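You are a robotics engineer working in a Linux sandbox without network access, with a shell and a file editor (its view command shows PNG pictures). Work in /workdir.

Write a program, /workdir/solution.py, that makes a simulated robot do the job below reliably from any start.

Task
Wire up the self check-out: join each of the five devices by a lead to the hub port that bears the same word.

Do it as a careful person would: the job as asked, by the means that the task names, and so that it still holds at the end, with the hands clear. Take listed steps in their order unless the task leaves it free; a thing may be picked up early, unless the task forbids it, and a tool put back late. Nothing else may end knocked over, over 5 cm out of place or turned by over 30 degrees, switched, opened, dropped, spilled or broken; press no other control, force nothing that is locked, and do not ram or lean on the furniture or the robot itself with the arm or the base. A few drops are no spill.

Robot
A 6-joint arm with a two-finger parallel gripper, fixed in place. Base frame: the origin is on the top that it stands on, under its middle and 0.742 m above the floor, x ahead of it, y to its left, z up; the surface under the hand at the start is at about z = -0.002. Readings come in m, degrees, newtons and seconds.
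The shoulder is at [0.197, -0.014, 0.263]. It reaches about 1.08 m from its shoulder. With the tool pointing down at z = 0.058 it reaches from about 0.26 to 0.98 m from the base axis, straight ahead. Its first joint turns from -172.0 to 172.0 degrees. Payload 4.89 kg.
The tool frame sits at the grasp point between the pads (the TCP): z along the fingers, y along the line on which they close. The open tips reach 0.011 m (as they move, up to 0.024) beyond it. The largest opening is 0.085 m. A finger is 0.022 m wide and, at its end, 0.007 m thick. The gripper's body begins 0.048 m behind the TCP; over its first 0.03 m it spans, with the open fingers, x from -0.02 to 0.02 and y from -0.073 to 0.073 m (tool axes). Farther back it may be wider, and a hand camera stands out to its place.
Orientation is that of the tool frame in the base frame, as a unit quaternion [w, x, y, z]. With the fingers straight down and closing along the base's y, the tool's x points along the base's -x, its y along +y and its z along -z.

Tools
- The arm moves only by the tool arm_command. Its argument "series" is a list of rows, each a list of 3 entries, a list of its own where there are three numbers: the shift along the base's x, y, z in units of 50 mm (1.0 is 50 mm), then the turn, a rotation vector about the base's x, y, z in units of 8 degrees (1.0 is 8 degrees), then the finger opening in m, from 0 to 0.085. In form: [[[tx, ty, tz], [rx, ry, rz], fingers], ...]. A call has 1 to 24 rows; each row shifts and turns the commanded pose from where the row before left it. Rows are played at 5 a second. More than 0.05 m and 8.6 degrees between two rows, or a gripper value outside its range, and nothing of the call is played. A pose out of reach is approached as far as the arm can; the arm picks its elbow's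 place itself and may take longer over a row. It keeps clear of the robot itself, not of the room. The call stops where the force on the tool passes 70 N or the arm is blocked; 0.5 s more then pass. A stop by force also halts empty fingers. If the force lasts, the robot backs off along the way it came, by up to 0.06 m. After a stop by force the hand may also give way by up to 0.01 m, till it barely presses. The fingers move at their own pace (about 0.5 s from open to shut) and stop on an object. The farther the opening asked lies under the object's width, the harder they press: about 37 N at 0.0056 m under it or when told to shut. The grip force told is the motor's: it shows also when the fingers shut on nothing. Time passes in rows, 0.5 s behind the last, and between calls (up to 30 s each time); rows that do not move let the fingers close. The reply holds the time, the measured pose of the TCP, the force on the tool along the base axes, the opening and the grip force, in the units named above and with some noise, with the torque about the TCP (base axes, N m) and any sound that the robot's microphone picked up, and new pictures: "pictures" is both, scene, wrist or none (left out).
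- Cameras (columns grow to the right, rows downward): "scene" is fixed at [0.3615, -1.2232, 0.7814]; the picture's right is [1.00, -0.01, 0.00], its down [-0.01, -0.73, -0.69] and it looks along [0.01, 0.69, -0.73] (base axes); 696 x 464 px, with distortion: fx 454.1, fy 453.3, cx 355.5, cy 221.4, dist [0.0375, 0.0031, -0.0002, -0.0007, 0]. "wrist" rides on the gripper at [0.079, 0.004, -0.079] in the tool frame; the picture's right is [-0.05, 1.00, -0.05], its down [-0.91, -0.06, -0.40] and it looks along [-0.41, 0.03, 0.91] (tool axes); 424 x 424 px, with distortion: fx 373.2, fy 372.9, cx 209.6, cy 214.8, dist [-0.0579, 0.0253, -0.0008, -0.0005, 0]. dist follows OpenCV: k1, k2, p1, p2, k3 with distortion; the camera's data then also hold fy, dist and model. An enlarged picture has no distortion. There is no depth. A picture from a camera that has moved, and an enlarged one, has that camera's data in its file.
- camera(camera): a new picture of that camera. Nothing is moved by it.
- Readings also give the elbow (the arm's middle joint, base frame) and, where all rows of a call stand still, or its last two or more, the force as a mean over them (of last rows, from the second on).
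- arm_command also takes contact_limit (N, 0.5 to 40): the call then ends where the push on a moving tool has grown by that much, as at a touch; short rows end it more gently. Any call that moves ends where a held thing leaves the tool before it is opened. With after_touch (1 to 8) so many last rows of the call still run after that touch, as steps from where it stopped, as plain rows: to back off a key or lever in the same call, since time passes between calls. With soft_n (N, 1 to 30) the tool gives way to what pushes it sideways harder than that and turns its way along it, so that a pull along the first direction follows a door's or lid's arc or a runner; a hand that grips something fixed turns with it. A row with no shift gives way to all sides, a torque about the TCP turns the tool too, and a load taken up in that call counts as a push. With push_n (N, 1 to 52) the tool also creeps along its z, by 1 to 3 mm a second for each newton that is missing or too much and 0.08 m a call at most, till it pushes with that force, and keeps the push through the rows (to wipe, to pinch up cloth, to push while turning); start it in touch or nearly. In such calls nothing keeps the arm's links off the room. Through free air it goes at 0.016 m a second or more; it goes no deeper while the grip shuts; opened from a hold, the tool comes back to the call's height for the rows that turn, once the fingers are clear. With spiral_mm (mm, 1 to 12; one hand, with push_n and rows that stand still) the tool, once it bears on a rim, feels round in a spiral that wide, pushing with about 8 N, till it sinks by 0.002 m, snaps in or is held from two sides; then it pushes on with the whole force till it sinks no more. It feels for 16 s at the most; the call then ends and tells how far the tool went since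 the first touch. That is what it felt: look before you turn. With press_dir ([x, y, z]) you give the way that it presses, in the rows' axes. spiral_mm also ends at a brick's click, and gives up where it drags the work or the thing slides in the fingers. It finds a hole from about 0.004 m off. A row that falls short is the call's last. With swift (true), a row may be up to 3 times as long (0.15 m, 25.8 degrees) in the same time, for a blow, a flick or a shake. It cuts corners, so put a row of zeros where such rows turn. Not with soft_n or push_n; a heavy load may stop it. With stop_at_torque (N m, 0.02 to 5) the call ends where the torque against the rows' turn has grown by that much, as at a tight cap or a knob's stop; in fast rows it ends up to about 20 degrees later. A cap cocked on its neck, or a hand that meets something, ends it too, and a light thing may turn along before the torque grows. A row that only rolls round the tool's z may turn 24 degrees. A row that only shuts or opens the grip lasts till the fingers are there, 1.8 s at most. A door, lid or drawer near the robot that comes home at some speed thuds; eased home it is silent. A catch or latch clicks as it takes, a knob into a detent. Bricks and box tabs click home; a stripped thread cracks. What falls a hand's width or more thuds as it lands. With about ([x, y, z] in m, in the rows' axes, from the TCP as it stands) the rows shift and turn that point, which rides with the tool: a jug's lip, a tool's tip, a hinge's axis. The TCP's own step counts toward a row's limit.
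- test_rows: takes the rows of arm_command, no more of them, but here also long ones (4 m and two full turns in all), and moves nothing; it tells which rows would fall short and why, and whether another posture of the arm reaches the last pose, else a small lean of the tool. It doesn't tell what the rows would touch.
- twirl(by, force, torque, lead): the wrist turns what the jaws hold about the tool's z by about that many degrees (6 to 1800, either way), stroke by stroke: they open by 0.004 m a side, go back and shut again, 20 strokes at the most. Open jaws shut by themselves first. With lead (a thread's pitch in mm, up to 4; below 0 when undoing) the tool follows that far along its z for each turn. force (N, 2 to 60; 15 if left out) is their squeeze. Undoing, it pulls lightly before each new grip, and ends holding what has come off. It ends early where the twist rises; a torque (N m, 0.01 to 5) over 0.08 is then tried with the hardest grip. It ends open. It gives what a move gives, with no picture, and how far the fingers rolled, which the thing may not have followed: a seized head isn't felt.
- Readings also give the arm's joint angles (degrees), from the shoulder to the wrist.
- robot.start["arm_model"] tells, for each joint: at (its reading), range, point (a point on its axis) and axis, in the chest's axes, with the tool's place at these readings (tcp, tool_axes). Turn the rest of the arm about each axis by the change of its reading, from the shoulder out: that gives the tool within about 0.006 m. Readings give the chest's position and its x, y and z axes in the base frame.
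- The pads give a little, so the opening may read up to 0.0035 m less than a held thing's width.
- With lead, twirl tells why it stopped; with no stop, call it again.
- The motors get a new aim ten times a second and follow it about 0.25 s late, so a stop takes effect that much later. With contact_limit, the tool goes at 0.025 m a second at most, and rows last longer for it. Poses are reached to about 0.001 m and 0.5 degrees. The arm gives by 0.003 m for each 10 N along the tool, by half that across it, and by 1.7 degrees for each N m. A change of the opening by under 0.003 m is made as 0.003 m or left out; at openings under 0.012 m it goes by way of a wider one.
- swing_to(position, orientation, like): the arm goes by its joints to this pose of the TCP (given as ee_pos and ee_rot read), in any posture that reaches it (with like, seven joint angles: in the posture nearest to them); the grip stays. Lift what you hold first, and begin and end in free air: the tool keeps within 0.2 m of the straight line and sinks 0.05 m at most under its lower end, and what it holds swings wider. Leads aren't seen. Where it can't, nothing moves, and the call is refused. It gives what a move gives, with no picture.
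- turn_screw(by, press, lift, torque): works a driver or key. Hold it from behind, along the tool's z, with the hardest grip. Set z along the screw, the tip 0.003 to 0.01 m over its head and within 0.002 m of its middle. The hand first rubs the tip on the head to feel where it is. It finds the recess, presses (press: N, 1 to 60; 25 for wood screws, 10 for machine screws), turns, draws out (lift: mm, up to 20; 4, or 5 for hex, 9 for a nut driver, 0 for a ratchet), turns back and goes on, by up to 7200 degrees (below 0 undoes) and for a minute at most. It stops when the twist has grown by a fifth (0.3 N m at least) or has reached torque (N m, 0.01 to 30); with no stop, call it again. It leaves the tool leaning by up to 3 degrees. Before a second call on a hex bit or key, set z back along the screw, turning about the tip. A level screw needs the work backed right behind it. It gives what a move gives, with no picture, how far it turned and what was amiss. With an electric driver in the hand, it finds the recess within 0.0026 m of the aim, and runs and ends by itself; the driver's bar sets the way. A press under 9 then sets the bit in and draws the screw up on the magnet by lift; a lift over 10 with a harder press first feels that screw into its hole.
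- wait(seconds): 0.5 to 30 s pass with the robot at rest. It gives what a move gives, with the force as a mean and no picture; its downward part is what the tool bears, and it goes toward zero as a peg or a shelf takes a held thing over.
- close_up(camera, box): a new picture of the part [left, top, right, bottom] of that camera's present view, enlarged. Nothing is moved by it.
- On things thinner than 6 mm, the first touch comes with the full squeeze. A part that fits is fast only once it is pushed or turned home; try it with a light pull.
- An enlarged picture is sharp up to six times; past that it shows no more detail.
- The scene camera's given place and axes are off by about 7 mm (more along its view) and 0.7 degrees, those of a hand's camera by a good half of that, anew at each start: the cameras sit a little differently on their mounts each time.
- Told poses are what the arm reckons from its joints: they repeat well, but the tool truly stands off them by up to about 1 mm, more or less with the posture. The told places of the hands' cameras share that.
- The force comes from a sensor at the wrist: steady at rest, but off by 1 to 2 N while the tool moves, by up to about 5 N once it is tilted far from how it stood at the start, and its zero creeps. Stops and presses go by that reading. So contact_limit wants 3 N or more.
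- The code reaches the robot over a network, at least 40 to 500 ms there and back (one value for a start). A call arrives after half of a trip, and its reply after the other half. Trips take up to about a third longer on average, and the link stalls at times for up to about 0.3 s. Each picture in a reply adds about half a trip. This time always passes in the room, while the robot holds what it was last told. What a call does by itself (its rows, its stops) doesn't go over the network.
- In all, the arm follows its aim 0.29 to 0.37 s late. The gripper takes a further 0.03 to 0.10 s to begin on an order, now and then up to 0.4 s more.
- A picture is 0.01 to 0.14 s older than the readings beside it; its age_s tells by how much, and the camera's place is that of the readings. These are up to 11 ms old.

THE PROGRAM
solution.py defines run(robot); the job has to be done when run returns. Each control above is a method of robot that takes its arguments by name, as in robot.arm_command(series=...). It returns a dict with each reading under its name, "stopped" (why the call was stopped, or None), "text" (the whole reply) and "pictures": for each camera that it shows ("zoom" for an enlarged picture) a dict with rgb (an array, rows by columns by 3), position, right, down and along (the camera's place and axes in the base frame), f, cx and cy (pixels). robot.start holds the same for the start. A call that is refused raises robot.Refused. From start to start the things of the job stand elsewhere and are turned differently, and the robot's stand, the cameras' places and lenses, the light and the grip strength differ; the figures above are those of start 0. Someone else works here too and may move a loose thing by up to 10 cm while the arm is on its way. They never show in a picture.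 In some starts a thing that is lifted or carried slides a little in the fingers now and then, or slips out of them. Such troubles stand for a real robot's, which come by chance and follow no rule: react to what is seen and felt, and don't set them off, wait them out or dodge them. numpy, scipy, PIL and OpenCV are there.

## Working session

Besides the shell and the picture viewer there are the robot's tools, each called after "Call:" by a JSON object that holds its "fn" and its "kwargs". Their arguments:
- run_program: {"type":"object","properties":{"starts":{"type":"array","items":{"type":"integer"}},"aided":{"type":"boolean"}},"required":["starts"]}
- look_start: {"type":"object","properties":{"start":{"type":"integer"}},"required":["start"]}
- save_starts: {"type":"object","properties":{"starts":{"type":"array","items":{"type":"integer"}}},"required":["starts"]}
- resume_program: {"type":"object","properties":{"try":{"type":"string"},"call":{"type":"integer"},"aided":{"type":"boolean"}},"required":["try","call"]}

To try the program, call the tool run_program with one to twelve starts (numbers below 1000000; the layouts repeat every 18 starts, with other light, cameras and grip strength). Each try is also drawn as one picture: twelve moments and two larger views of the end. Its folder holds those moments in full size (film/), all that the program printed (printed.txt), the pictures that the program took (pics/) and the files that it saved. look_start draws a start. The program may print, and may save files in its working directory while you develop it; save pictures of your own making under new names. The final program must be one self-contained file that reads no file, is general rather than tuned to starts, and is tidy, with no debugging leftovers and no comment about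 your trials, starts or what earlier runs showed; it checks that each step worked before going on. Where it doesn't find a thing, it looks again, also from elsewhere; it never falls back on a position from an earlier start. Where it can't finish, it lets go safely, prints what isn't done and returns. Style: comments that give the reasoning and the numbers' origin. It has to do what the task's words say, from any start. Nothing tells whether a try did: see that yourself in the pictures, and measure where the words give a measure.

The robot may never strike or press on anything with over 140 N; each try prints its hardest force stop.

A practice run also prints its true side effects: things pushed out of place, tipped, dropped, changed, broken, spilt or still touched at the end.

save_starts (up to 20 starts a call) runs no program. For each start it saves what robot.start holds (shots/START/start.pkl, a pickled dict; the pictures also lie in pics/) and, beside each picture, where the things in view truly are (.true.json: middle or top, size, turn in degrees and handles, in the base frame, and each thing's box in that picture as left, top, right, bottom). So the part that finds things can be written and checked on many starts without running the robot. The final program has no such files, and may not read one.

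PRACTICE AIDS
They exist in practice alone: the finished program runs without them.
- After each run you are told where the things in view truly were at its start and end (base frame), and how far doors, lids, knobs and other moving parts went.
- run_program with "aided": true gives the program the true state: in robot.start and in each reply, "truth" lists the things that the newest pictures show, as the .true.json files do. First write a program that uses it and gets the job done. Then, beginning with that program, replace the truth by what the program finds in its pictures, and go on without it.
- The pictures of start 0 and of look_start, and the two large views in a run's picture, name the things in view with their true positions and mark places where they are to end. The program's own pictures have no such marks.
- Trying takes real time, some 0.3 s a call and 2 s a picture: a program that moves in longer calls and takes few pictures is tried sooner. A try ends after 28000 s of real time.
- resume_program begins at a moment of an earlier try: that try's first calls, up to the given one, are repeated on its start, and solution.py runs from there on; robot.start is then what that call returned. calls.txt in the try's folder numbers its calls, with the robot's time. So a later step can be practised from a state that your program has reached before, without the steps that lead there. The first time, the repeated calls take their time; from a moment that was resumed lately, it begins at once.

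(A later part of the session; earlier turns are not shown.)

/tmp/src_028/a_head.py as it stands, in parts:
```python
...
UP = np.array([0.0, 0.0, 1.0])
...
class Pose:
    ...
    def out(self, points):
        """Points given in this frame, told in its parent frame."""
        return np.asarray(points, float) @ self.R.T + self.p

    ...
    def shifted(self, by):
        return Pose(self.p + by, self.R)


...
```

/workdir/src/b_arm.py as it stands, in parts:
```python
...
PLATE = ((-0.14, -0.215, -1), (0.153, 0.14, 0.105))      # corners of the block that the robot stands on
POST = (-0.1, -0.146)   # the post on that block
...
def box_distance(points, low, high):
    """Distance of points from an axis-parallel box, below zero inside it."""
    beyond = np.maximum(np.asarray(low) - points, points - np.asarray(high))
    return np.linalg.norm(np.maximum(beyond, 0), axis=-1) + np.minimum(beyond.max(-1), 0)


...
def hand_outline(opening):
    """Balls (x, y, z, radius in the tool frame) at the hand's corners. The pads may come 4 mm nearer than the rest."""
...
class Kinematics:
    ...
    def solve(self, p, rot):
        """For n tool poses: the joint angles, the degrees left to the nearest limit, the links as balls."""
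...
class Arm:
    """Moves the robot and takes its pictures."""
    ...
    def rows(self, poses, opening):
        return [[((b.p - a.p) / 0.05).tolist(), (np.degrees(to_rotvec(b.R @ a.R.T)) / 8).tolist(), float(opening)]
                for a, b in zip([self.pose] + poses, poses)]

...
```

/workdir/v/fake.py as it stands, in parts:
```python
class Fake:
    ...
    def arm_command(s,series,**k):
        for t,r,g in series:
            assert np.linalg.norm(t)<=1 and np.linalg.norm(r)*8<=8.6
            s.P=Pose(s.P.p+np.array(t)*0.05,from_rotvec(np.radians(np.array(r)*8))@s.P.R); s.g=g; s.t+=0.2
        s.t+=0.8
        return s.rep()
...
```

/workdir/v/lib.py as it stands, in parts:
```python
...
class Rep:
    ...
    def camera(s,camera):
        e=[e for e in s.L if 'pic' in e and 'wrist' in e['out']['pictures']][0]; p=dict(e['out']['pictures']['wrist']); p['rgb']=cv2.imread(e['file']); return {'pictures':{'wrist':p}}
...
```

View /workdir/runs/041_start22005/film.png

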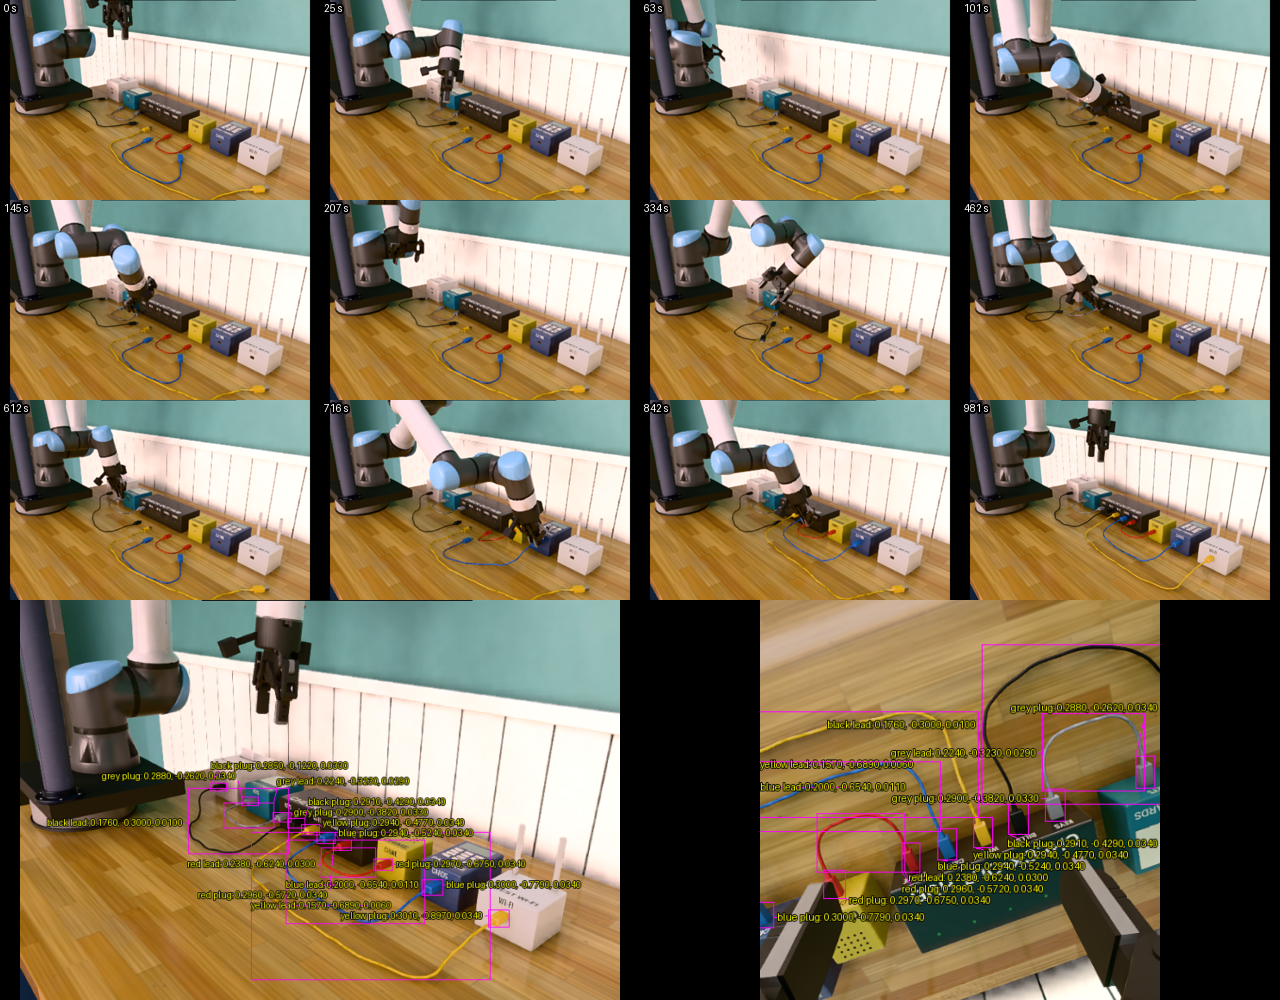

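View /workdir/v/a.png

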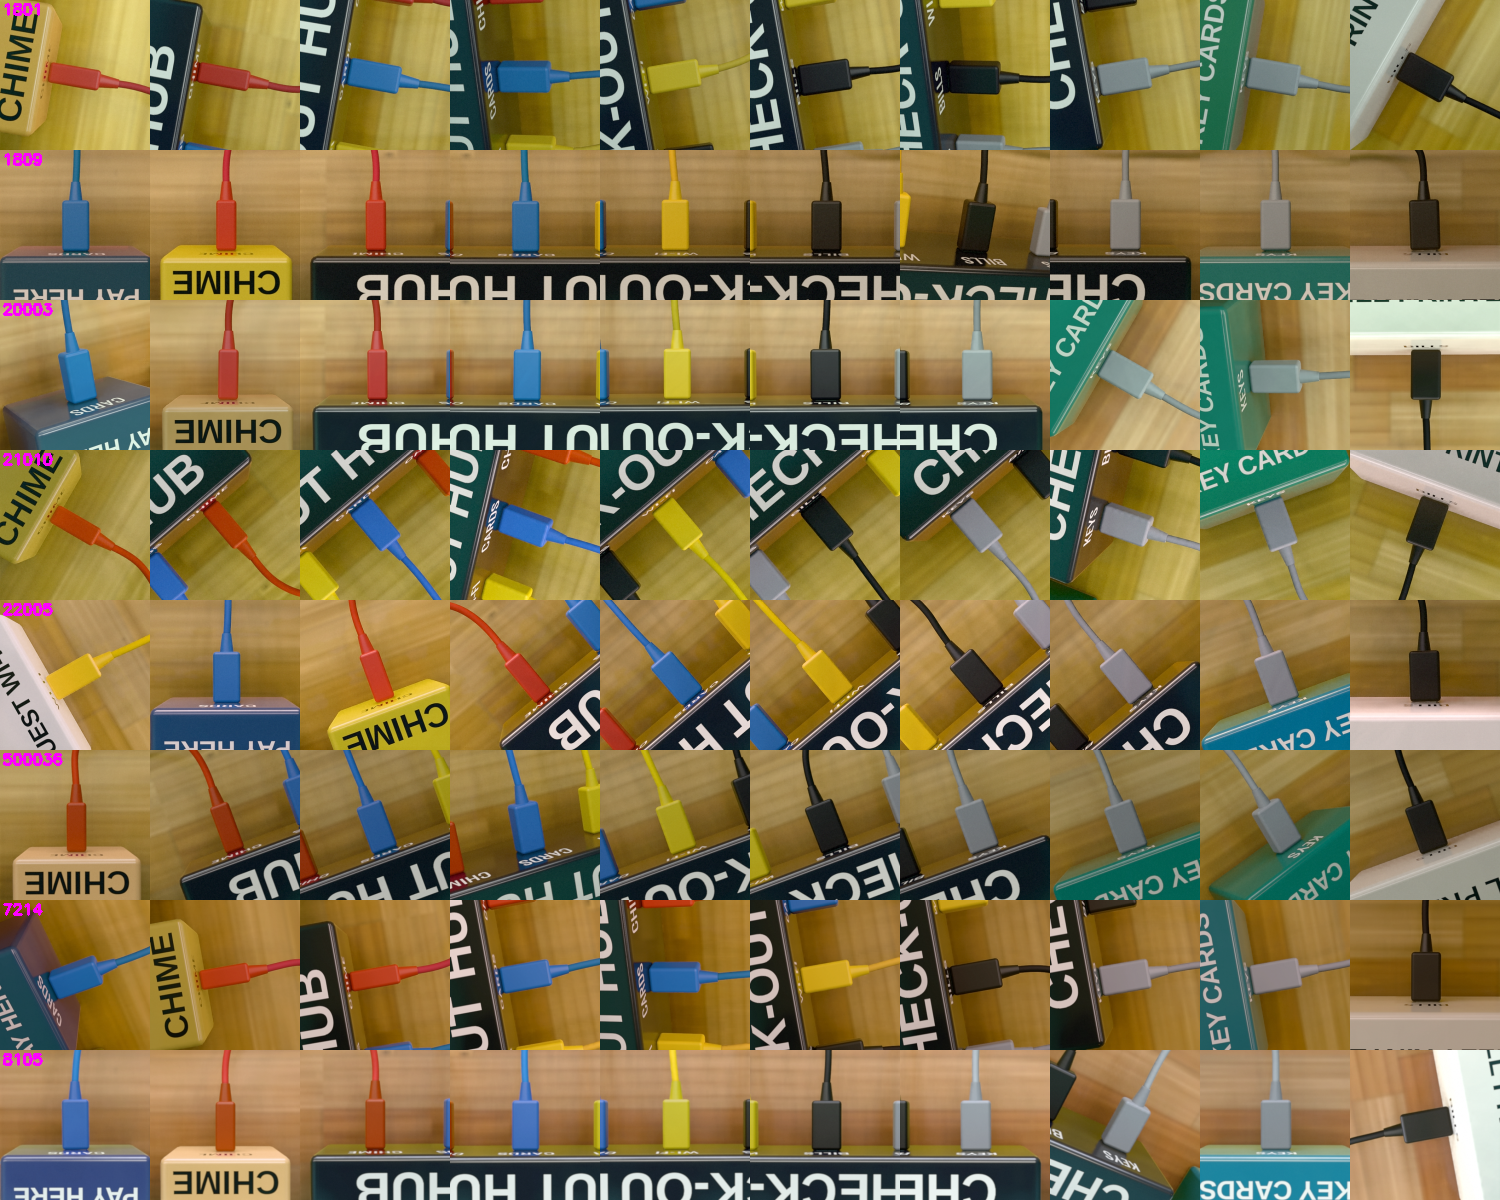

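```bash
cd /workdir && cat v/un.py v/al.py dev/probe.py; ls runs/041_start22005/pics | grep png | tr '\n' ' '; cat src/e_ports.py
```

```text
# close views (camera near the table) of an unaided run
import sys,glob,cv2,numpy as np,os,json
ims=[]
for r in sys.argv[2:]:
    d='/workdir/runs/'+r; S=int(sys.argv[1])
    fs=sorted(glob.glob(d+'/pics/*.png'),key=lambda f:int(os.path.basename(f).split('_')[0]))
    for f in fs:
        j=json.load(open(f[:-4]+'.json'))
        if j['position'][2]<0.17 and 'zoom' in f and int(os.path.basename(f).split('_')[0])>60 or f in fs[-13:-10]:
            im=cv2.resize((255*(cv2.imread(f)/255)**0.7).astype(np.uint8),(S,S),interpolation=cv2.INTER_AREA); cv2.putText(im,os.path.basename(f)[:3],(2,14),0,0.5,(255,0,255),2); ims.append(im)
n=1600//S; ims+=[ims[0]*0]*(-len(ims)%n)
cv2.imwrite('/workdir/v/a.png',np.vstack([np.hstack(ims[k:k+n]) for k in range(0,len(ims),n)]))
# all pictures of an unaided run in a range
import sys,glob,cv2,numpy as np,os,json
d='/workdir/runs/'+sys.argv[1]; lo,hi,S=map(int,sys.argv[2:5]); ims=[]
for f in sorted(glob.glob(d+'/pics/*.png'),key=lambda f:int(os.path.basename(f).split('_')[0])):
    if lo<=int(os.path.basename(f).split('_')[0])<=hi:
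        im=cv2.resize((255*(cv2.imread(f)/255)**0.7).astype(np.uint8),(S,S),interpolation=cv2.INTER_AREA); cv2.putText(im,os.path.basename(f)[:3],(2,14),0,0.5,(255,0,255),2); ims.append(im)
n=1600//S; ims+=[ims[0]*0]*(-len(ims)%n)
cv2.imwrite('/workdir/v/a.png',np.vstack([np.hstack(ims[k:k+n]) for k in range(0,len(ims),n)]))
def run(robot):
    s=robot.start
    print(s.get("stopped")); print(s.get("text")[:900])
    robot.camera(camera="scene"); robot.camera(camera="wrist")
000_scene.png 000_wrist.png 001_wrist.png 002_scene.png 003_scene.png 006_wrist.png 010_wrist.png 013_wrist.png 017_wrist.png 020_wrist.png 023_wrist.png 027_wrist.png 030_wrist.png 034_wrist.png 037_wrist.png 040_wrist.png 044_zoom.png 045_zoom.png 049_zoom.png 050_zoom.png 051_zoom.png 054_zoom.png 055_zoom.png 056_zoom.png 060_zoom.png 061_zoom.png 062_zoom.png 063_zoom.png 066_zoom.png 067_zoom.png 068_zoom.png 069_zoom.png 070_zoom.png 071_zoom.png 075_zoom.png 076_zoom.png 077_zoom.png 078_zoom.png 079_zoom.png 082_zoom.png 083_zoom.png 084_zoom.png 088_zoom.png 089_zoom.png 090_zoom.png 094_zoom.png 095_zoom.png 100_zoom.png 103_zoom.png 107_zoom.png 110_zoom.png 113_zoom.png 117_zoom.png 120_zoom.png 123_zoom.png 127_zoom.png 130_zoom.png 133_zoom.png 137_zoom.png 140_zoom.png 143_zoom.png 147_zoom.png 150_zoom.png 154_zoom.png 157_zoom.png 160_zoom.png 164_zoom.png 167_zoom.png 170_zoom.png 174_zoom.png 177_zoom.png 181_zoom.png 184_zoom.png 187_zoom.png 191_zoom.png 194_zoom.png 197_zoom.png 201_zoom.png 205_zoom.png 208_zoom.png 213_zoom.png 214_zoom.png 217_zoom.png 218_zoom.png 221_zoom.png 222_zoom.png 227_zoom.png 230_zoom.png 233_wrist.png 234_zoom.png 235_zoom.png 236_zoom.png 238_zoom.png 241_wrist.png 242_zoom.png 243_zoom.png 244_zoom.png 245_zoom.png 246_zoom.png 248_zoom.png 251_wrist.png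 252_zoom.png 253_zoom.png 254_zoom.png 258_wrist.png 259_zoom.png 260_zoom.png 264_wrist.png 267_wrist.png 268_zoom.png 277_zoom.png 294_wrist.png 295_zoom.png 296_zoom.png 299_wrist.png 300_zoom.png 304_wrist.png 307_wrist.png 308_zoom.png 311_wrist.png 312_zoom.png 313_zoom.png 317_wrist.png 320_wrist.png 323_wrist.png 327_wrist.png 330_wrist.png 333_wrist.png 336_wrist.png 337_zoom.png 341_wrist.png 344_wrist.png 347_wrist.png 348_zoom.png 352_wrist.png 353_zoom.png 354_zoom.png 357_wrist.png 358_zoom.png 359_zoom.png 363_wrist.png 364_zoom.png 371_zoom.png 379_zoom.png 406_wrist.png 407_zoom.png 408_zoom.png 412_zoom.png 418_zoom.png 441_wrist.png 442_zoom.png 443_zoom.png 447_wrist.png 450_wrist.png 451_zoom.png 455_zoom.png 468_wrist.png 469_zoom.png 473_zoom.png 481_zoom.png 493_zoom.png 519_zoom.png 527_wrist.png 528_zoom.png 532_zoom.png 540_zoom.png 562_wrist.png 563_zoom.png 567_zoom.png 575_zoom.png 605_wrist.png 606_zoom.png 607_zoom.png 611_zoom.png 618_zoom.png 648_wrist.png 649_zoom.png 650_zoom.png 651_zoom.png 655_zoom.png 663_zoom.png 688_wrist.png 689_zoom.png 693_zoom.png 701_zoom.png 725_wrist.png 726_zoom.png 727_zoom.png 731_zoom.png 739_zoom.png 765_wrist.png 766_zoom.png 770_zoom.png 778_zoom.png 807_wrist.png 808_zoom.png 812_zoom.png 820_zoom.png 843_zoom.png 846_zoom.png 849_zoom.png 852_zoom.png 855_zoom.png 858_zoom.png 861_zoom.png 864_zoom.png 867_zoom.png 870_zoom.png 

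# ---------------------------------------------------------------- finding the ports

PORT_HEIGHT = 0.038     # over the table, roughly: it only aims the first look
PORT_SIZES = {"usb": (12.3 * MM, 5.0 * MM), "network": (12.0 * MM, 8.4 * MM), "jack": (4.0 * MM, 4.0 * MM)}


def port_outline(kind, size):
    """Stretches of a port's rim: for each, points (z, y) on it and their outward normals."""
    half = np.array(PORT_SIZES[kind][::-1]) * size / 2
    if kind == "jack":
        angles = np.radians(np.arange(0, 360, 15)).reshape(8, 3)
        normals = np.stack([np.sin(angles), np.cos(angles)], -1)
        return normals * half, normals
    sides = np.repeat([(1, 0), (0, 1), (-1, 0), (0, -1)], 2, 0)[:, None]
    along = np.tile([[0.15, 0.45, 0.75], [-0.15, -0.45, -0.75]], (4, 1))[..., None]
    return (sides + along * sides[..., ::-1]) * half, sides * np.ones_like(along)


def ports_in(view, face, half_width, half_height, cell, kinds=tuple(PORT_SIZES)):
    """Ports round the origin of an upright face: (kind, point), the plainest first.

    On light and dark housings alike, a port is dark all over and has a lighter rim all round.
    """
    plane = grid(face, np.arange(-half_height, half_height, cell), np.arange(-half_width, half_width, cell), (2, 1))
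    shade = cv2.GaussianBlur(np.log(view.sample(plane).mean(-1) + 15), (0, 0), 0.12 * MM / cell)
    seen = ndimage.minimum_filter(view.shows(plane), int(0.014 / cell), mode="constant")

    def moved(image, by):
        return cv2.warpAffine(image, np.array([[1, 0, -by[1] / cell], [0, 1, -by[0] / cell]]), image.shape[::-1])

    scores, forms = [], list(itertools.product(kinds, (0.9, 0.95, 1, 1.05, 1.1)))
    for kind, size in forms:
        points, normals = port_outline(kind, size)
        rim, inner = (np.array([np.mean([moved(shade, at) for at in stretch], 0) for stretch in points + normals * out])
                      for out in (0.25 * MM, -0.5 * MM))
        core = np.ones((np.array(PORT_SIZES[kind][::-1]) * 0.55 / cell).astype(int) | 1)
        contrast = rim - np.maximum(inner, cv2.dilate(shade, core))
        scores.append(np.minimum(contrast.mean(0), 1.5 * contrast.min(0)) * seen)
    best, which = np.max(scores, 0), np.argmax(scores, 0)
    found = []
    while best.max() > 0.25:
        at = np.unravel_index(best.argmax(), best.shape)
        apart = np.linalg.norm(plane - plane[at], axis=-1)
        weight = np.maximum(best - 0.7 * best[at], 0) * (apart < 1 * MM)
        found.append((forms[which[at]][0], np.average(plane.reshape(-1, 3), 0, weight.ravel())))
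        best[:, apart[at[0]] < 0.022] = 0      # letters of the word above it may look like a small port
    return found


def crossing(sightings):
    """The point nearest to some lines of sight (eye, point), and by how much each one misses it."""
    eyes, points = np.array(sightings).swapaxes(0, 1)
    rays = unit(points - eyes)
    across = np.eye(3) - rays[:, :, None] * rays[:, None]
    middle = np.linalg.solve(across.sum(0) + 1e-6 * np.eye(3), np.einsum("nij,nj->i", across, eyes) + 1e-6 * points[-1])
    return middle, np.linalg.norm(np.einsum("nij,nj->ni", across, middle - eyes), axis=1)


class Port:
    """A port's kind and middle, with the pictures and lines of sight that they come from."""

    def __init__(self, kind, point):
        self.kind, self.p = kind, point
        self.sightings, self.views = [], []
        self.sure = False

    def sight(self, arm):
        """Look at it enlarged from where the camera is, and cross that line of sight with the earlier ones."""
        view = arm.close_up(self.p + 0.008 * UP, 0.075)
        found = ports_in(view, Pose(self.p, arm.kin.row.R), 0.02, 0.012, 0.2 * MM, [self.kind])
        if found:
            self.sightings.append((view.pose.p, found[0][1]))
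            self.views.append(view)
            self.p = crossing(self.sightings)[0]
        return bool(found)

    def measure(self, arm):
        """Sight it from both sides, till three lines of sight meet within a millimetre."""
        for elevation, bearing in ((45, -25), (45, 25), (62, 0), (30, 0), (55, 45), (55, -45)):
            if arm.aim_camera(self.p, stations(arm.kin.row, 0.2, elevation, bearing), (150, 180, 210)):
                self.sight(arm)
            if len(self.sightings) >= 3 and bearing >= 0:
                self.p, misses = crossing(self.sightings)
                self.sure = misses.max() < 1 * MM
                if self.sure:
                    return
                if len(misses) > 3:
                    del self.sightings[misses.argmax()], self.views[misses.argmax()]


def in_line(ports, row, within):
    """The largest set of these ports that lie on one level line."""
    local = row.into(np.reshape([port.p for port in ports], (-1, 3)))
    best = []
    for a, b in itertools.combinations(local, 2):
        off = np.linalg.norm(np.cross(local - a, unit((b - a) * [1, 1, 0])), axis=1)
        best = max(best, [port for port, by in zip(ports, off) if by < within], key=len)
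    return best


def survey_ports(arm):
    """The ten ports from left to right. The row's frame is set anew from them.

    The devices stand in line with the hub, up to half a metre to each side. Each further sweep looks more closely.
    """
    ports = []
    for distance, elevation, count in ((0.24, 40, 9), (0.2, 52, 12), (0.2, 30, 14)):
        row = arm.kin.row
        for y in np.linspace(0.5, -0.5, count) * np.sign(row.into(arm.pose.p)[1]):
            spot = row.out([0, y, PORT_HEIGHT])
            if not arm.aim_camera(spot, stations(row, distance, elevation)):
                continue
            for kind, point in ports_in(arm.close_up(spot, 0.18), Pose(spot, row.R), 0.09, 0.035, 0.3 * MM):
                if all(abs(row.into(point)[1] - row.into(port.p)[1]) > 0.025 for port in ports):
                    ports.append(Port(kind, point))
            for port in ports[:]:
                if not port.sure and abs(row.into(port.p)[1] - y) < 0.2 and arm.lens.shows(port.p, 25):
                    if not port.sight(arm) and not port.sightings:
                        ports.remove(port)
        for port in ports[::-1]:
            if not port.sure:
                port.measure(arm)
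        ports = in_line([port for port in ports if port.sure], row, 4 * MM)
        ports.sort(key=lambda port: -row.into(port.p)[1])
        if len(ports) >= 5:
            x, y, _ = row.into([port.p for port in ports]).T
            slope, ahead = np.polyfit(y, x, 1)
            arm.kin.row = row @ level_pose([ahead, 0, 0], -np.degrees(np.arctan(slope)))
        if len(ports) == 10:
            return ports
    raise Trouble(f"found {len(ports)} ports in place of ten")


# ---------------------------------------------------------------- reading the words

def word_pictures(port, row):
    """The word over a port, seen square on, from its last few pictures. It stands 19 mm over the port's middle."""
    cell = 0.2 * MM
    plane = grid(Pose(port.p, row.R), np.arange(0.009, 0.028, cell), np.arange(-0.023, 0.023, cell), (2, 1))
    shades = [np.log(view.sample(plane).mean(-1) + 15) for view in port.views[-3:]]
    return [cv2.GaussianBlur(shade, (0, 0), 1.5) - cv2.GaussianBlur(shade, (0, 0), 8) for shade in shades]


def same_word(first, second, row):
    """How alike the words over two ports look, 0 to 1, be they light on dark or dark on light."""
    def alike(a, b):
        return max(np.abs(cv2.matchTemplate(a, cv2.resize(b[12:-12, 15:-15], None, fx=size, fy=size),
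                                            cv2.TM_CCOEFF_NORMED)).max() for size in (0.95, 1, 1.05))
    return np.median([alike(a, b) for a, b in itertools.product(word_pictures(first, row), word_pictures(second, row))])


def pair_ports(ports, row):
    """Pairs of a hub port and the device's port that has the same kind and word."""
    by_distance = sorted(ports, key=lambda port: abs(row.into(port.p)[1]))
    on_hub, on_devices = by_distance[:5], by_distance[5:]
    alike = np.array([[same_word(a, b, row) if a.kind == b.kind else 0 for b in on_devices] for a in on_hub])
    chosen = optimize.linear_sum_assignment(alike, maximize=True)
    if alike[chosen].min() == 0:
        raise Trouble("the hub's ports and the devices' do not pair up")
    return [(on_hub[a], on_devices[b]) for a, b in zip(*chosen)]


def housings(pairs, row):
    """Boxes round the hub and round each device, from the places of their ports. No device is over 0.11 m wide."""
    on_hub, on_devices = row.into([[port.p for port in pair] for pair in pairs])[..., 1].T
    hub = ((0, on_hub.min() - 0.04, -1), (0.2, on_hub.max() + 0.04, 1.06 * HUB_HEIGHT))
    return [hub] + [box for y in on_devices for box in device_boxes(y - 0.055, y + 0.055)]
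```

```bash
cd /workdir && export OMP_NUM_THREADS=1 && python3 v/un.py 200 041_start8105 && cat runs/041_start8105/printed.txt && cat src/g_grasp.py
```

```text
the yellow lead at its device: a finger came down on something
the yellow lead at its device: a finger came down on something
the yellow lead at its device: a finger came down on something
the yellow lead at its device: a finger came down on something
All five leads are plugged in at both ends.


# ---------------------------------------------------------------- choosing a grip

HOVER = 0.052           # the hand comes down on a plug from so high, and lifts it as far: over the plugs in the ports
SKIM = 0.009            # a plug that lies under another is first drawn out at this height, over the cords on the table
MOST_TRIES = 6          # at one plug, before the others get their turn
CORD_OPENING = 0.016    # leaves 5 mm on each side of a cord
STAND_OFF = 0.012       # a carried plug's nose keeps so far from the housings


def side_grip(lead, lean, back=0, roll=0, skew=0):
    """The tool's frame in that of a lying plug. The hand leans back, rolls aside and is turned by so many degrees.

    The pads end 1 mm over the plug's underside and 4.5 mm behind its shoulder, which has to meet the housing,
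    or so many mm farther back.
    """
    rot = turn(UP, skew) @ turn((1, 0, 0), roll) @ turn((0, 1, 0), -lean) @ DOWN
    low = PAD_HALF * abs(rot[2, 0]) + (lead.width / 2 + 0.009) * abs(rot[2, 1])
    tip = [-(4.5 + back) * MM - PAD_HALF * abs(rot[0, 0]), 0, 1 * MM - lead.height / 2 + low]
    return Pose(tip - TIP * rot[:, 2], rot)


def corner_grip(lead, lean, back, side):
    """The same for a plug that stands out of a port, taken across two opposite edges.

    With a side of 1 or -1 the fingers close along its diagonal. That is best, for then their squeeze does not twist it.
    """
    rot = turn((1, 0, 0), side * np.degrees(np.arctan2(lead.height, lead.width))) @ turn((0, 1, 0), -lean) @ DOWN
    return Pose([-(18 + back) * MM, 0, 0] - 0.013 * rot[:, 2], rot)


def finger_points(opening):
    """Points all over the two fingers, in the tool frame. They are 7 mm thick at the tip, then 13 mm and more."""
    section = [(0, 24), (3.5, 24), (7, 24), (7, 21), (10, 18), (13, 18), (13, 12), (13, 5), (15, -3), (20, -10),
               (28, -18), (0, 18), (0, 12), (0, 5), (0, -3), (0, -10)]
    return np.array([(x, side * (opening / 2 + y * MM), z * MM)
                     for x in np.linspace(-PAD_HALF, PAD_HALF, 7) for side in (-1, 1) for y, z in section])


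def distance_from_plug(points, lead, plug, cord=0):
    """How near some points come to a plug, with so much of its cord straight behind it."""
    local = plug.into(points)
    nose, tail = np.array(PORT_SIZES[lead.kind]) / 2, lead.body + lead.relief + cord
    return np.min([box_distance(local, lead.middle - lead.half, lead.middle + lead.half),
                   box_distance(local, (0, *-nose), (lead.nose, *nose)),
                   box_distance(local, (-tail, 0, 0), (-lead.body, 0, 0)) - lead.radii.mean()])


def fits_port(kin, lead, port, grip):
    """Can the arm bring a plug in this grip into the port with this frame, with 2 mm to spare on each side?"""
    return kin.workable([port @ Pose([x, y, 0]) @ grip for x in (-lead.nose - STAND_OFF, 0) for y in (-2 * MM, 2 * MM)])


def carrying_way(row, lead, plug, goal, grip, sidestep=(0, 0)):
    """Tool poses that take a plug up, away from the housings, and across to over a goal."""
    def raised(frame, most_x):
        x, _, z = row.into(frame.p)
        return frame.shifted(row.R @ [min(0, most_x - x), 0, HOVER + lead.height / 2 - z])
    limit, frames = -lead.nose - STAND_OFF, [plug]
    if any(sidestep):
        frames += [plug.shifted(SKIM * UP), plug.shifted(row.R @ [*sidestep, SKIM])]
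    frames += [raised(frames[-1], 0), raised(frames[-1], limit), raised(goal, limit)]
    return through([frame @ grip for frame in frames], step=0.02, degrees=5)


# Grips as (lean, back, roll, skew), the best first. A lean of 25 degrees keeps the hand well off the housings.
SQUARE_GRIPS = sorted(itertools.product(range(0, 50, 5), (0, 3, 6, 10)), key=lambda g: abs(g[0] - 25) / 20 + g[1] / 8)
CORNER_GRIPS = sorted(itertools.product(range(0, 50, 5), (0, 3, 7), (-1, 1, -0.8, 0.8)),
                      key=lambda g: abs(g[0] - 20) / 20 + g[1] / 8 - 20 * abs(g[2]))
# Good enough to lay a plug down elsewhere. From 26 mm back the pads pinch the strain relief, which takes more skew.
ROUGH_GRIPS = sorted(((lean, back, roll, skew + flip) for lean, back, roll, skew, flip in itertools.product(
    range(-40, 45, 5), (-6, 0, 12, 26), (0, -8, 8, -15, 15), (0, -15, 15, -40, 40), (0, 180))
    if (roll == 0 if back == 26 else abs(skew) < 20)),
    key=lambda g: abs(g[0]) / 50 + abs(g[1]) / 20 + abs(g[2]) / 9 + abs((g[3] + 90) % 180 - 90) / 25 + (g[3] > 90))

SIDESTEPS = sorted(itertools.product((0, -0.03, -0.06, -0.09), (0, -0.012, 0.012, -0.03, 0.03)), key=np.linalg.norm)

Plan = namedtuple("Plan", "end posture grip opening sidestep resting_place")


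class End:
    """One end of a lead: its port, where its plug was last seen lying, and how the arm can get it in.

    A port too near for the outward wrist is served with the inward one. Where the arm reaches a port only with
    the hand rolled aside, the plug is first stood in the lead's port on the hub, to be taken anew from there.
    """

    def __init__(self, kin, lead, port, hub_port):
        self.lead, self.port, self.first_port = lead, port, port
        self.name = f"the {lead.name} lead at {'the hub' if port is hub_port else 'its device'}"
        self.plug, self.seated, self.regrip = None, False, None
        self.tries, self.looks, self.failed_grips = 0, 0, []
        for self.posture in (1, -1):
            self.grips = self.fitting_grips(kin.in_posture(self.posture))
            if self.grips:
                return
        self.posture, self.first_port = 1, hub_port
        for grip in (corner_grip(lead, *choice) for choice in CORNER_GRIPS):
            if fits_port(kin, lead, port, grip) and fits_port(kin, lead, hub_port, grip):
                self.regrip, self.grips = grip, self.fitting_grips(kin)
                return

    def fitting_grips(self, kin):
        grips = (side_grip(self.lead, *choice) for choice in SQUARE_GRIPS)
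        return [grip for grip in grips if fits_port(kin, self.lead, self.first_port, grip)]

    def untried_first(self, grips):
        """The grips in their order, but those last that put the hand about where it was when a try failed."""
        return sorted(grips, key=lambda grip: sum(np.linalg.norm(grip.out(-0.05 * UP) - failed.out(-0.05 * UP)) < 0.012
                                                  for failed in self.failed_grips))

    def would_cover(self, plug, reach=0.06):
        """Would this end, once in its port, hang over a lying plug? It is stiff for 0.06 m; then the cord sags."""
        x, y, _ = self.port.into(plug.out([(0, 0, 0), (-0.03, 0, 0)])).T
        return np.any((x > -reach) & (np.abs(y) < 0.03))


class Planner:
    """Chooses the end to go on with, and how to take its plug."""

    def __init__(self, kin, ends):
        self.kin, self.ends = kin, ends
        self.cord_maps = []

    def note_cords(self, view):
        """Mark the cords in a picture: they differ from the median around them twice as much as wood grain does."""
        rgb = cv2.GaussianBlur(view.rgb, (0, 0), 1)
        around = cv2.medianBlur(rgb.astype(np.uint8), 25).astype(np.float32)
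        self.cord_maps.append((view, (np.linalg.norm(shades(rgb) - shades(around), axis=-1) > 0.25).astype(np.float32)))

    def cords_at(self, place):
        """What part of the table round a plug's place is taken by cords. One cord across it makes about 0.12."""
        patch = grid(place, np.arange(-0.045, 0.02, 2 * MM), np.arange(-0.018, 0.019, 2 * MM))
        parts = [view.sample(patch, cords).mean() for view, cords in self.cord_maps if view.sees(patch).all()]
        return max(parts, default=0.06)

    def fenced_in(self, place):
        """Is a place between the ports of a short lead that is plugged in? Its bow stands in the fingers' way."""
        return any(a.lead is b.lead and a.seated and b.seated and np.linalg.norm(a.port.p - b.port.p) < 0.2
                   and a.port.into(place.p)[1] * b.port.into(place.p)[1] < 0
                   for a, b in itertools.combinations(self.ends, 2))

    def room_around(self, end, points):
        """How far points keep from the other plugs, be they lying or in their ports."""
        others = [other for other in self.ends if other is not end and (other.seated or other.plug)]
        return min((distance_from_plug(points, other.lead, other.plug or other.port) for other in others), default=1)

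    def opening_for(self, kin, end, plug, grip):
        """An opening with which the hand can come down on a plug, if there is one.

        The narrowest leaves no room for a cord between finger and plug. After a failure a wider one has its turn.
        """
        way = [(plug @ grip).shifted(z * UP) for z in (0, 0.005, HOVER / 2, HOVER)]
        if kin.workable(way, end.lead.width):
            for more in (9, 6, 3.5, 13) if len(end.failed_grips) % 2 else (3.5, 6, 9, 13):
                opening = end.lead.width + more * MM
                fingers = np.vstack([pose.out(finger_points(opening)) for pose in way])
                if (distance_from_plug(fingers, end.lead, plug) > 1.5 * MM and self.room_around(end, fingers) > 0
                        and kin.workable(way, opening)):
                    return opening
        return None

    def sidestep_for(self, end, plug, grip):
        """How far back and aside a taken plug has to go, to rise past the plugs in the ports and their stiff cords."""
        lead, row = end.lead, self.kin.row
        above = [other for other in self.ends if other.seated and np.linalg.norm(other.port.p - plug.p) < 0.14]
        held = grid(plug, np.linspace(-lead.body - lead.relief, lead.nose, 9), np.linspace(-1, 1, 3) * lead.width / 2)
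        fingers = (plug @ grip).out(finger_points(lead.width))
        for step in SIDESTEPS:
            out = row.R @ [*step, SKIM]
            drawn = fingers + np.linspace(SKIM * UP, out, 12)[:, None]
            rising = [points.reshape(-1, 3) + np.linspace(out, out + (HOVER - SKIM) * UP, 9)[:, None]
                      for points in (held, fingers)]
            if all(distance_from_plug(points, other.lead, other.port, cord) > spare for other in above
                   for points, cord, spare in ((rising[0], 0.035, 2 * MM), (rising[1], 0, 0), (drawn, 0, 0))):
                return step
        return -0.06, 0

    def straight_in(self, end, plug):
        """The plan that brings a plug from where it lies into its port, if there is one."""
        kin = self.kin.in_posture(end.posture)
        for grip in end.untried_first(end.grips):
            opening = self.opening_for(kin, end, plug, grip)
            if opening:
                step = self.sidestep_for(end, plug, grip)
                if kin.workable(carrying_way(kin.row, end.lead, plug, end.first_port, grip, step)):
                    return Plan(end, end.posture, grip, opening, step, None)
        return None

    def resting_places(self, end, springback):
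        """Free places from which a plug can be brought straight in, bare and near ones first.

        Its cord stays lying from about 0.13 m behind it, and turns it back by some part once it is let go.
        """
        row, lead, plug = self.kin.row, end.lead, end.plug
        places = [row @ level_pose([x, row.into(plug.p)[1] + y, lead.height / 2], heading) for x, y, heading in
                  itertools.product((-0.04, -0.07, -0.1, -0.13), np.arange(-0.24, 0.25, 0.02), (0, -25, 25))]

        def swing(place):
            return springback * np.radians(heading_of(-place.into(plug.out([-0.13, 0, 0]))))
        places.sort(key=lambda place: np.linalg.norm(place.p - plug.p) + np.linalg.norm(place.p - end.port.p) / 2
                    + abs(swing(place)) / 20 + self.cords_at(place) + 0.15 * self.fenced_in(place))
        for place in places:
            if (np.linalg.norm(place.p - plug.p) > 0.02
                    and self.room_around(end, place.out(np.outer(np.linspace(-0.05, 0.01, 7), (1, 0, 0)))) > 0.028
                    and not any(other.would_cover(place) for other in self.ends if other is not end)
                    and all(self.straight_in(end, moved_plug(lead, place, [-0.004, y, 0, 0, 0, swing(place) + twist]))
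                            for y, twist in itertools.product((-0.008, 0.008), (-0.15, 0.15)))):
                yield place

    def laying_aside(self, end):
        """The plan that lays an awkward plug down at a better place, if there is one."""
        grips = end.untried_first(side_grip(end.lead, *choice) for choice in ROUGH_GRIPS)
        for springback in (0.7, 0):
            places = list(itertools.islice(self.resting_places(end, springback), 25))
            for posture, grip in itertools.product((1, -1), grips) if places else ():
                kin = self.kin.in_posture(posture)
                opening = self.opening_for(kin, end, end.plug, grip)
                if opening:
                    step = self.sidestep_for(end, end.plug, grip)
                    for place in places:
                        way = carrying_way(kin.row, end.lead, end.plug, place, grip, step)
                        if kin.workable(way + [place @ grip], opening):
                            return Plan(end, posture, grip, opening, step, place)
        return None

    def cord_pull(self, end, cord):
        """A posture and tool poses that pinch a cord and draw it the way it lies, till the plug is past the pinch.

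        If the arm can, it then draws on away from the housings, till the plug trails 0.06 m from them.
        """
        row = self.kin.row
        for onward, near, lean, skew, posture in itertools.product((True, False), range(2, len(cord) - 3),
                                                                   (0, 20, -20), (0, 180), (1, -1)):
            rot = turn(UP, skew) @ turn((0, 1, 0), -lean) @ DOWN
            pinch = cord[near] @ Pose((PAD_HALF * abs(rot[2, 0]) - end.lead.radii[1]) * UP - TIP * rot[:, 2], rot)
            way = [pinch] + [pinch.shifted(frame.p - cord[near].p + SKIM * UP) for frame in cord[near:2 * near + 5]]
            too_near = row.into(way[-1].p)[0] + np.linalg.norm(cord[near].p - end.plug.p) + 0.06
            if onward and too_near > 0:
                way += straight(way[-1], way[-1].shifted(-too_near * row.R[:, 0]), 0.01)
            fingers = np.vstack([pose.out(finger_points(CORD_OPENING)) for pose in way])
            if (self.room_around(end, fingers) > 0
                    and self.kin.in_posture(posture).workable([pinch.shifted(HOVER * UP)] + way[1:], CORD_OPENING)):
                return posture, way
        return None

    def at_hand(self, patient):
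        """The ends whose turn it may be. Those that go by way of the hub need that port and its neighbours empty."""
        needed = [end.first_port.p for end in self.ends if end.regrip and not end.seated and patient]
        return [end for end in self.ends if end.plug and end.grips and end.tries < MOST_TRIES
                and not any(np.linalg.norm(end.port.p - port) < 0.06 for port in needed)
                and not any(other.seated and other.port is end.first_port for other in self.ends)]

    def choose(self, patient, favourite=None):
        """The next plan: the one of least cost, where a failed try costs 1.

        No plug goes in over one that still lies there, nor its cord, if that can be helped. Ends that go by way of
        the hub come first. Then come those near the robot, where there is little room and other leads would take that.
        """
        lying, options = self.at_hand(patient), []
        for end in lying:
            plan = self.straight_in(end, end.plug)
            cramped = end.posture < 0 or box_distance(end.plug.p, *PLATE) < 0.12
            cost = len(end.failed_grips) - (end is favourite) / 2 - 8 * bool(end.regrip) - 4 * cramped
            others = [other for other in lying if other is not end]
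            beneath, under_cord, by_cord = ([other for other in others if end.would_cover(other.plug, reach)]
                                            for reach in (0.06, 0.11, 0.17))
            if plan:
                crowded = self.room_around(end, (end.plug @ plan.grip).out(finger_points(plan.opening))) < 4 * MM
                hindrance = 20 * bool(beneath) + 2.5 * bool(under_cord) + 1.5 * bool(by_cord)
                options.append((cost + (crowded or any(plan.sidestep)) + hindrance, plan))
                options += [(cost + 5 + other.tries, other) for other in beneath]
            else:
                options.append((cost + 3, end))
        for _, option in sorted(options, key=lambda pair: pair[0]):
            plan = option if isinstance(option, Plan) else self.laying_aside(option)
            if plan:
                return plan
        return None
```

View /workdir/v/a.png

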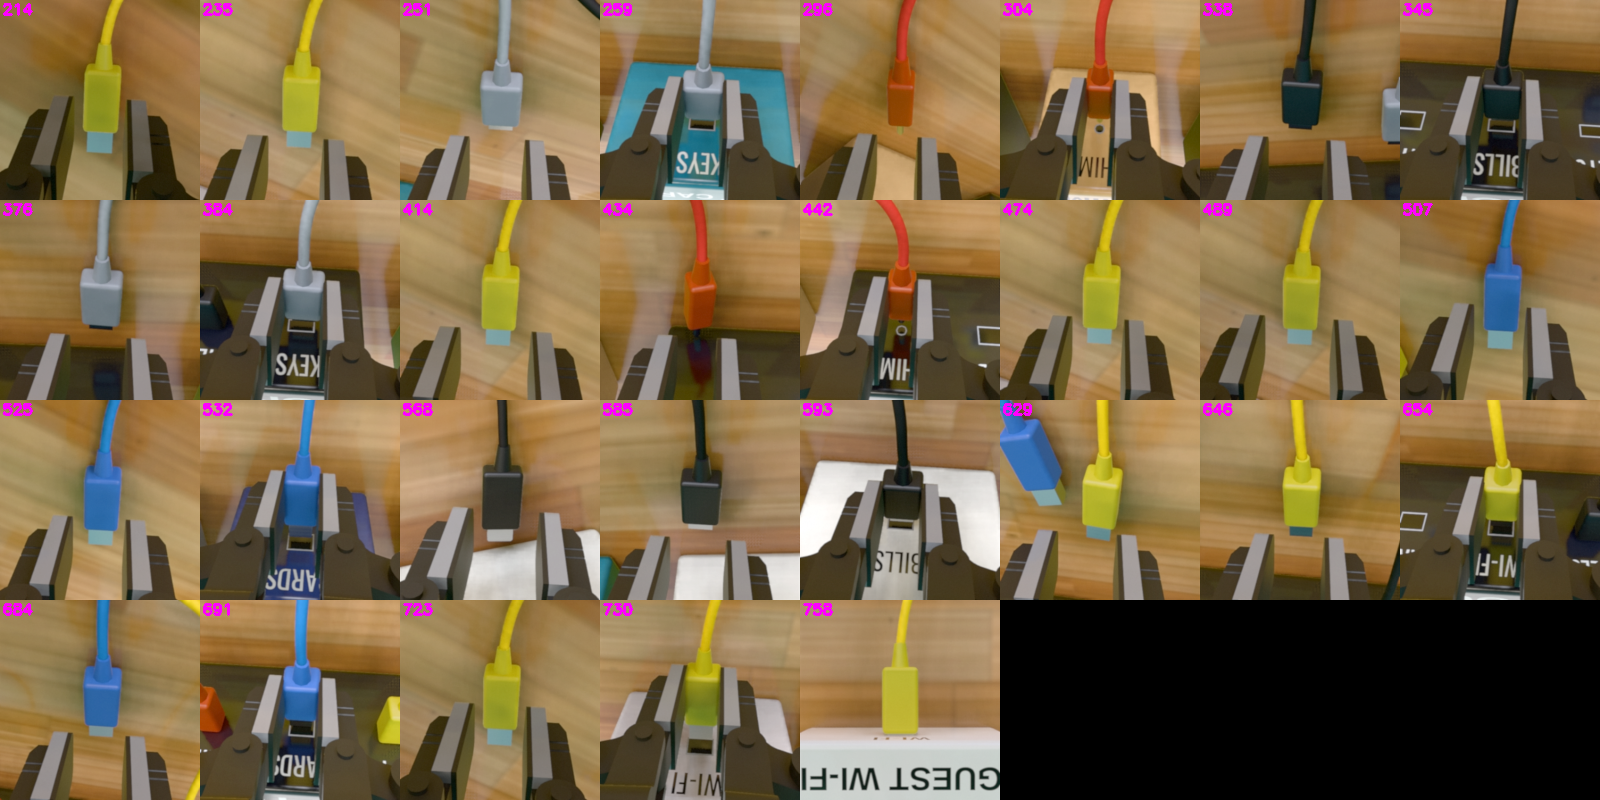

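```bash
cd /workdir && d=runs/041_start8105; cat $d/pics/235_zoom.json; echo; python3 - <<'E'
import glob,os
d='/workdir/runs/041_start8105'
calls=[l.split() for l in open(d+'/calls.txt')]
pc=[c for c in calls if c[3] in('camera','close_up')]
fs=sorted(glob.glob(d+'/pics/*.png'),key=lambda f:int(os.path.basename(f).split('_')[0]))[2:]
print(len(pc),len(fs))
for c,f in zip(pc,fs):
    n=int(os.path.basename(f)[:3])
    if n in(235,414,474,489,723):
        print(n,[' '.join(x) for x in calls[int(c[0])-1:int(c[0])+7]])
E
```

```text
{"position": [0.0879, -0.2838, 0.1319], "right": [0.886, 0.4621, -0.038], "down": [0.397, -0.7138, 0.5769], "along": [0.2394, -0.5263, -0.8159], "f": 791.1, "cx": 231.0, "cy": 201.5, "age_s": 0.025}
171 171
235 ['205 222.5 s close_up', '206 223.7 s arm_command', '207 224.8 s arm_command', '208 228.5 s arm_command', '209 229.7 s arm_command', '210 231.2 s arm_command', '211 232.1 s test_rows', '212 237.7 s arm_command']
414 ['371 454.5 s close_up', '372 455.8 s arm_command', '373 456.9 s arm_command', '374 460.2 s arm_command', '375 461.2 s arm_command', '376 462.7 s arm_command', '377 463.6 s test_rows', '378 466.4 s arm_command']
474 ['428 532.3 s close_up', '429 533.6 s arm_command', '430 534.7 s arm_command', '431 537.5 s arm_command', '432 538.8 s arm_command', '433 540.2 s arm_command', '434 541.1 s test_rows', '435 543.7 s arm_command']
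489 ['442 552.9 s close_up', '443 554.2 s arm_command', '444 555.2 s arm_command', '445 557.5 s arm_command', '446 558.6 s arm_command', '447 560.0 s arm_command', '448 561.7 s test_rows', '449 564.8 s arm_command']
723 ['667 871.2 s close_up', '668 872.5 s arm_command', '669 873.6 s arm_command', '670 875.5 s arm_command', '671 876.7 s arm_command', '672 881.6 s arm_command', '673 883.5 s arm_command', '674 883.6 s close_up']
```

```bash
cd /workdir && cat > solution.py <<'E'
import numpy as np
def run(robot):
    s=robot.start
    print(s.get("stopped")); print(s.get("text")[:900])
    w=s["grip_width"]
    r=robot.test_rows(series=[[[0,0,-0.056],[0,0,0],w]]*5); print(r["text"][:700])
    r=robot.arm_command(series=[[[0,0,-0.056],[0,0,0],w]]*5,contact_limit=4); print(r["stopped"]); print(r["text"][:900])
E
```

```text
(no output)
```

Call:
{"fn": "resume_program", "kwargs": {"try": "041_start8105", "call": 207}}

```text
start 8105: the program ran to its end; ended at 227 s after 2 calls; force stops 0; side effects: none; picture: runs/042_start8105/film.png
truly, at the start (base frame, m): grey lead middle [0.703, -0.315, -0.001]; grey plug middle [0.669, -0.386, -0.001], turned -159.0 degrees; grey plug middle [0.779, -0.367, 0.0], turned -160.0 degrees; black lead middle [0.779, -0.335, -0.004]; black plug middle [0.595, -0.411, -0.001], turned 164.0 degrees; black plug middle [0.894, -0.46, -0.001], turned 146.0 degrees; yellow lead middle [0.298, -0.202, -0.004]; yellow plug middle [0.496, -0.369, 0.0], turned 171.0 degrees; yellow plug middle [0.087, -0.297, 0.0], turned -153.0 degrees; blue lead middle [0.32, -0.249, -0.004]; blue plug middle [0.47, -0.348, 0.0], turned -171.0 degrees; blue plug middle [0.176, -0.332, 0.0], turned -172.0 degrees; red lead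 middle [0.309, -0.354, -0.004]; red plug middle [0.377, -0.397, 0.0], turned -156.0 degrees; red plug middle [0.294, -0.419, 0.0], turned -147.0 degrees
truly, at the end (base frame, m): grey lead middle [0.703, -0.315, -0.001]; grey plug middle [0.669, -0.386, -0.001], turned -159.0 degrees; grey plug middle [0.779, -0.367, 0.0], turned -160.0 degrees; black lead middle [0.779, -0.335, -0.004]; black plug middle [0.595, -0.411, -0.001], turned 164.0 degrees; black plug middle [0.894, -0.46, -0.001], turned 146.0 degrees; yellow lead middle [0.303, -0.226, -0.004]; yellow plug middle [0.496, -0.369, 0.0], turned 172.0 degrees; yellow plug middle [0.125, -0.373, 0.0], turned -156.0 degrees; blue lead middle [0.32, -0.249, -0.004]; blue plug middle [0.47, -0.348, 0.0], turned -171.0 degrees; blue plug middle [0.176, -0.332, 0.0], turned -172.0 degrees; red lead middle [0.309, -0.354, -0.004]; red plug middle [0.377, -0.397, 0.0], turned -156.0 degrees; red plug middle [0.294, -0.419, 0.0], turned -147.0 degrees
None
clock: 224.8
ee_pos: [0.1218, -0.367, 0.0605]
ee_rot: [0.073, 0.54, 0.837, -0.047]
ft_force: [0.6, 0.0, 0.6]
torque: [0.03, 0.1, -0.02]
grip_width: 0.0183
grip_force: 0.1
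joint angles: [-106.1, 17.0, 0.0, 151.1, 175.6, 83.6, -40.1]
elbow: [0.032, -0.1209, 0.6689]
out of reach, approached as far as the arm can: row 1 (row 1: the arm would meet the robot's body; short by 0.025 m and 0.0 degrees)
joints allow a turn about the tool's z of: [0.0, -130.0]
chest position: [-0.0002, -0.0001, 0.263]
chest axes: [[1.0, 0.0, 0.0], [0.0, 1.0, 0.0], [0.0, 0.0, 1.0]]
every row is in reach
None
clock: 226.8
ee_pos: [0.1218, -0.367, 0.0605]
ee_rot: [0.073, 0.54, 0.837, -0.047]
ft_force: [0.6, -0.2, 0.6]
torque: [0.05, 0.09, -0.01]
grip_width: 0.0183
grip_force: 0.0
joint angles: [-106.1, 17.0, 0.0, 151.1, 175.6, 83.6, -40.1]
elbow: [0.032, -0.1209, 0.6689]
joints allow a turn about the tool's z of: [0.0, -130.0]
chest position: [-0.0002, -0.0001, 0.263]
chest axes: [[1.0, 0.0, 0.0], [0.0, 1.0, 0.0], [0.0, 0.0, 1.0]]
```

```bash
cd /workdir && (cat src/a_head.py src/b_arm.py; cat <<'E'

def run(robot):
    arm=Arm(robot); kin=arm.kin; w=arm.width
    np.set_printoptions(precision=3,suppress=True,linewidth=200)
    def parts(pose):
        j,s,links=kin.solve(pose.p[None],pose.R[None]); o=hand_outline(w); hand=pose.out(o[:,:3]); balls=np.vstack([hand,links[0,7:]])
        rad=np.concatenate([o[:,3],[0.077]*7,[0.06]*2])
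        a=box_distance(balls,*PLATE)-rad; b=np.linalg.norm(balls[:,:2]-POST,axis=-1)-0.035-rad; c=box_distance(balls,kin.pivot-0.2*UP,kin.pivot)-0.07-rad
        limbs=np.linalg.norm(hand[:,None]-links[0,None,:14],axis=-1)-o[:,3,None]-np.repeat([0.085,0.043],7)
        return j[0].round(1),[(round(x.min()*1000),int(x.argmin())) for x in (a,b,c)],round(limbs.min()*1000)
    print(len(hand_outline(w)),parts(arm.pose))
    print(kin.solve(arm.pose.p[None],arm.pose.R[None])[2][0])
    for by in [(0,0,-0.01),(0,0,-0.02),(0,0,-0.039),(0,0,0.03),(0.03,0,0),(-0.03,0,0),(0,0.03,0),(0,-0.03,0),(0.002,0,-0.039),(0.005,0,-0.039),(0.01,0,-0.039),(0,-0.002,-0.039),(0,-0.005,-0.039),(0,-0.01,-0.039),(0,-0.02,-0.039)]:
        g=arm.pose.shifted(by)
        print(by,parts(g),robot.test_rows(series=arm.rows([g],w))["text"][:170].replace("\n"," | "))
    robot.camera(camera="scene")
E
) > solution.py
```

```text
(no output)
```

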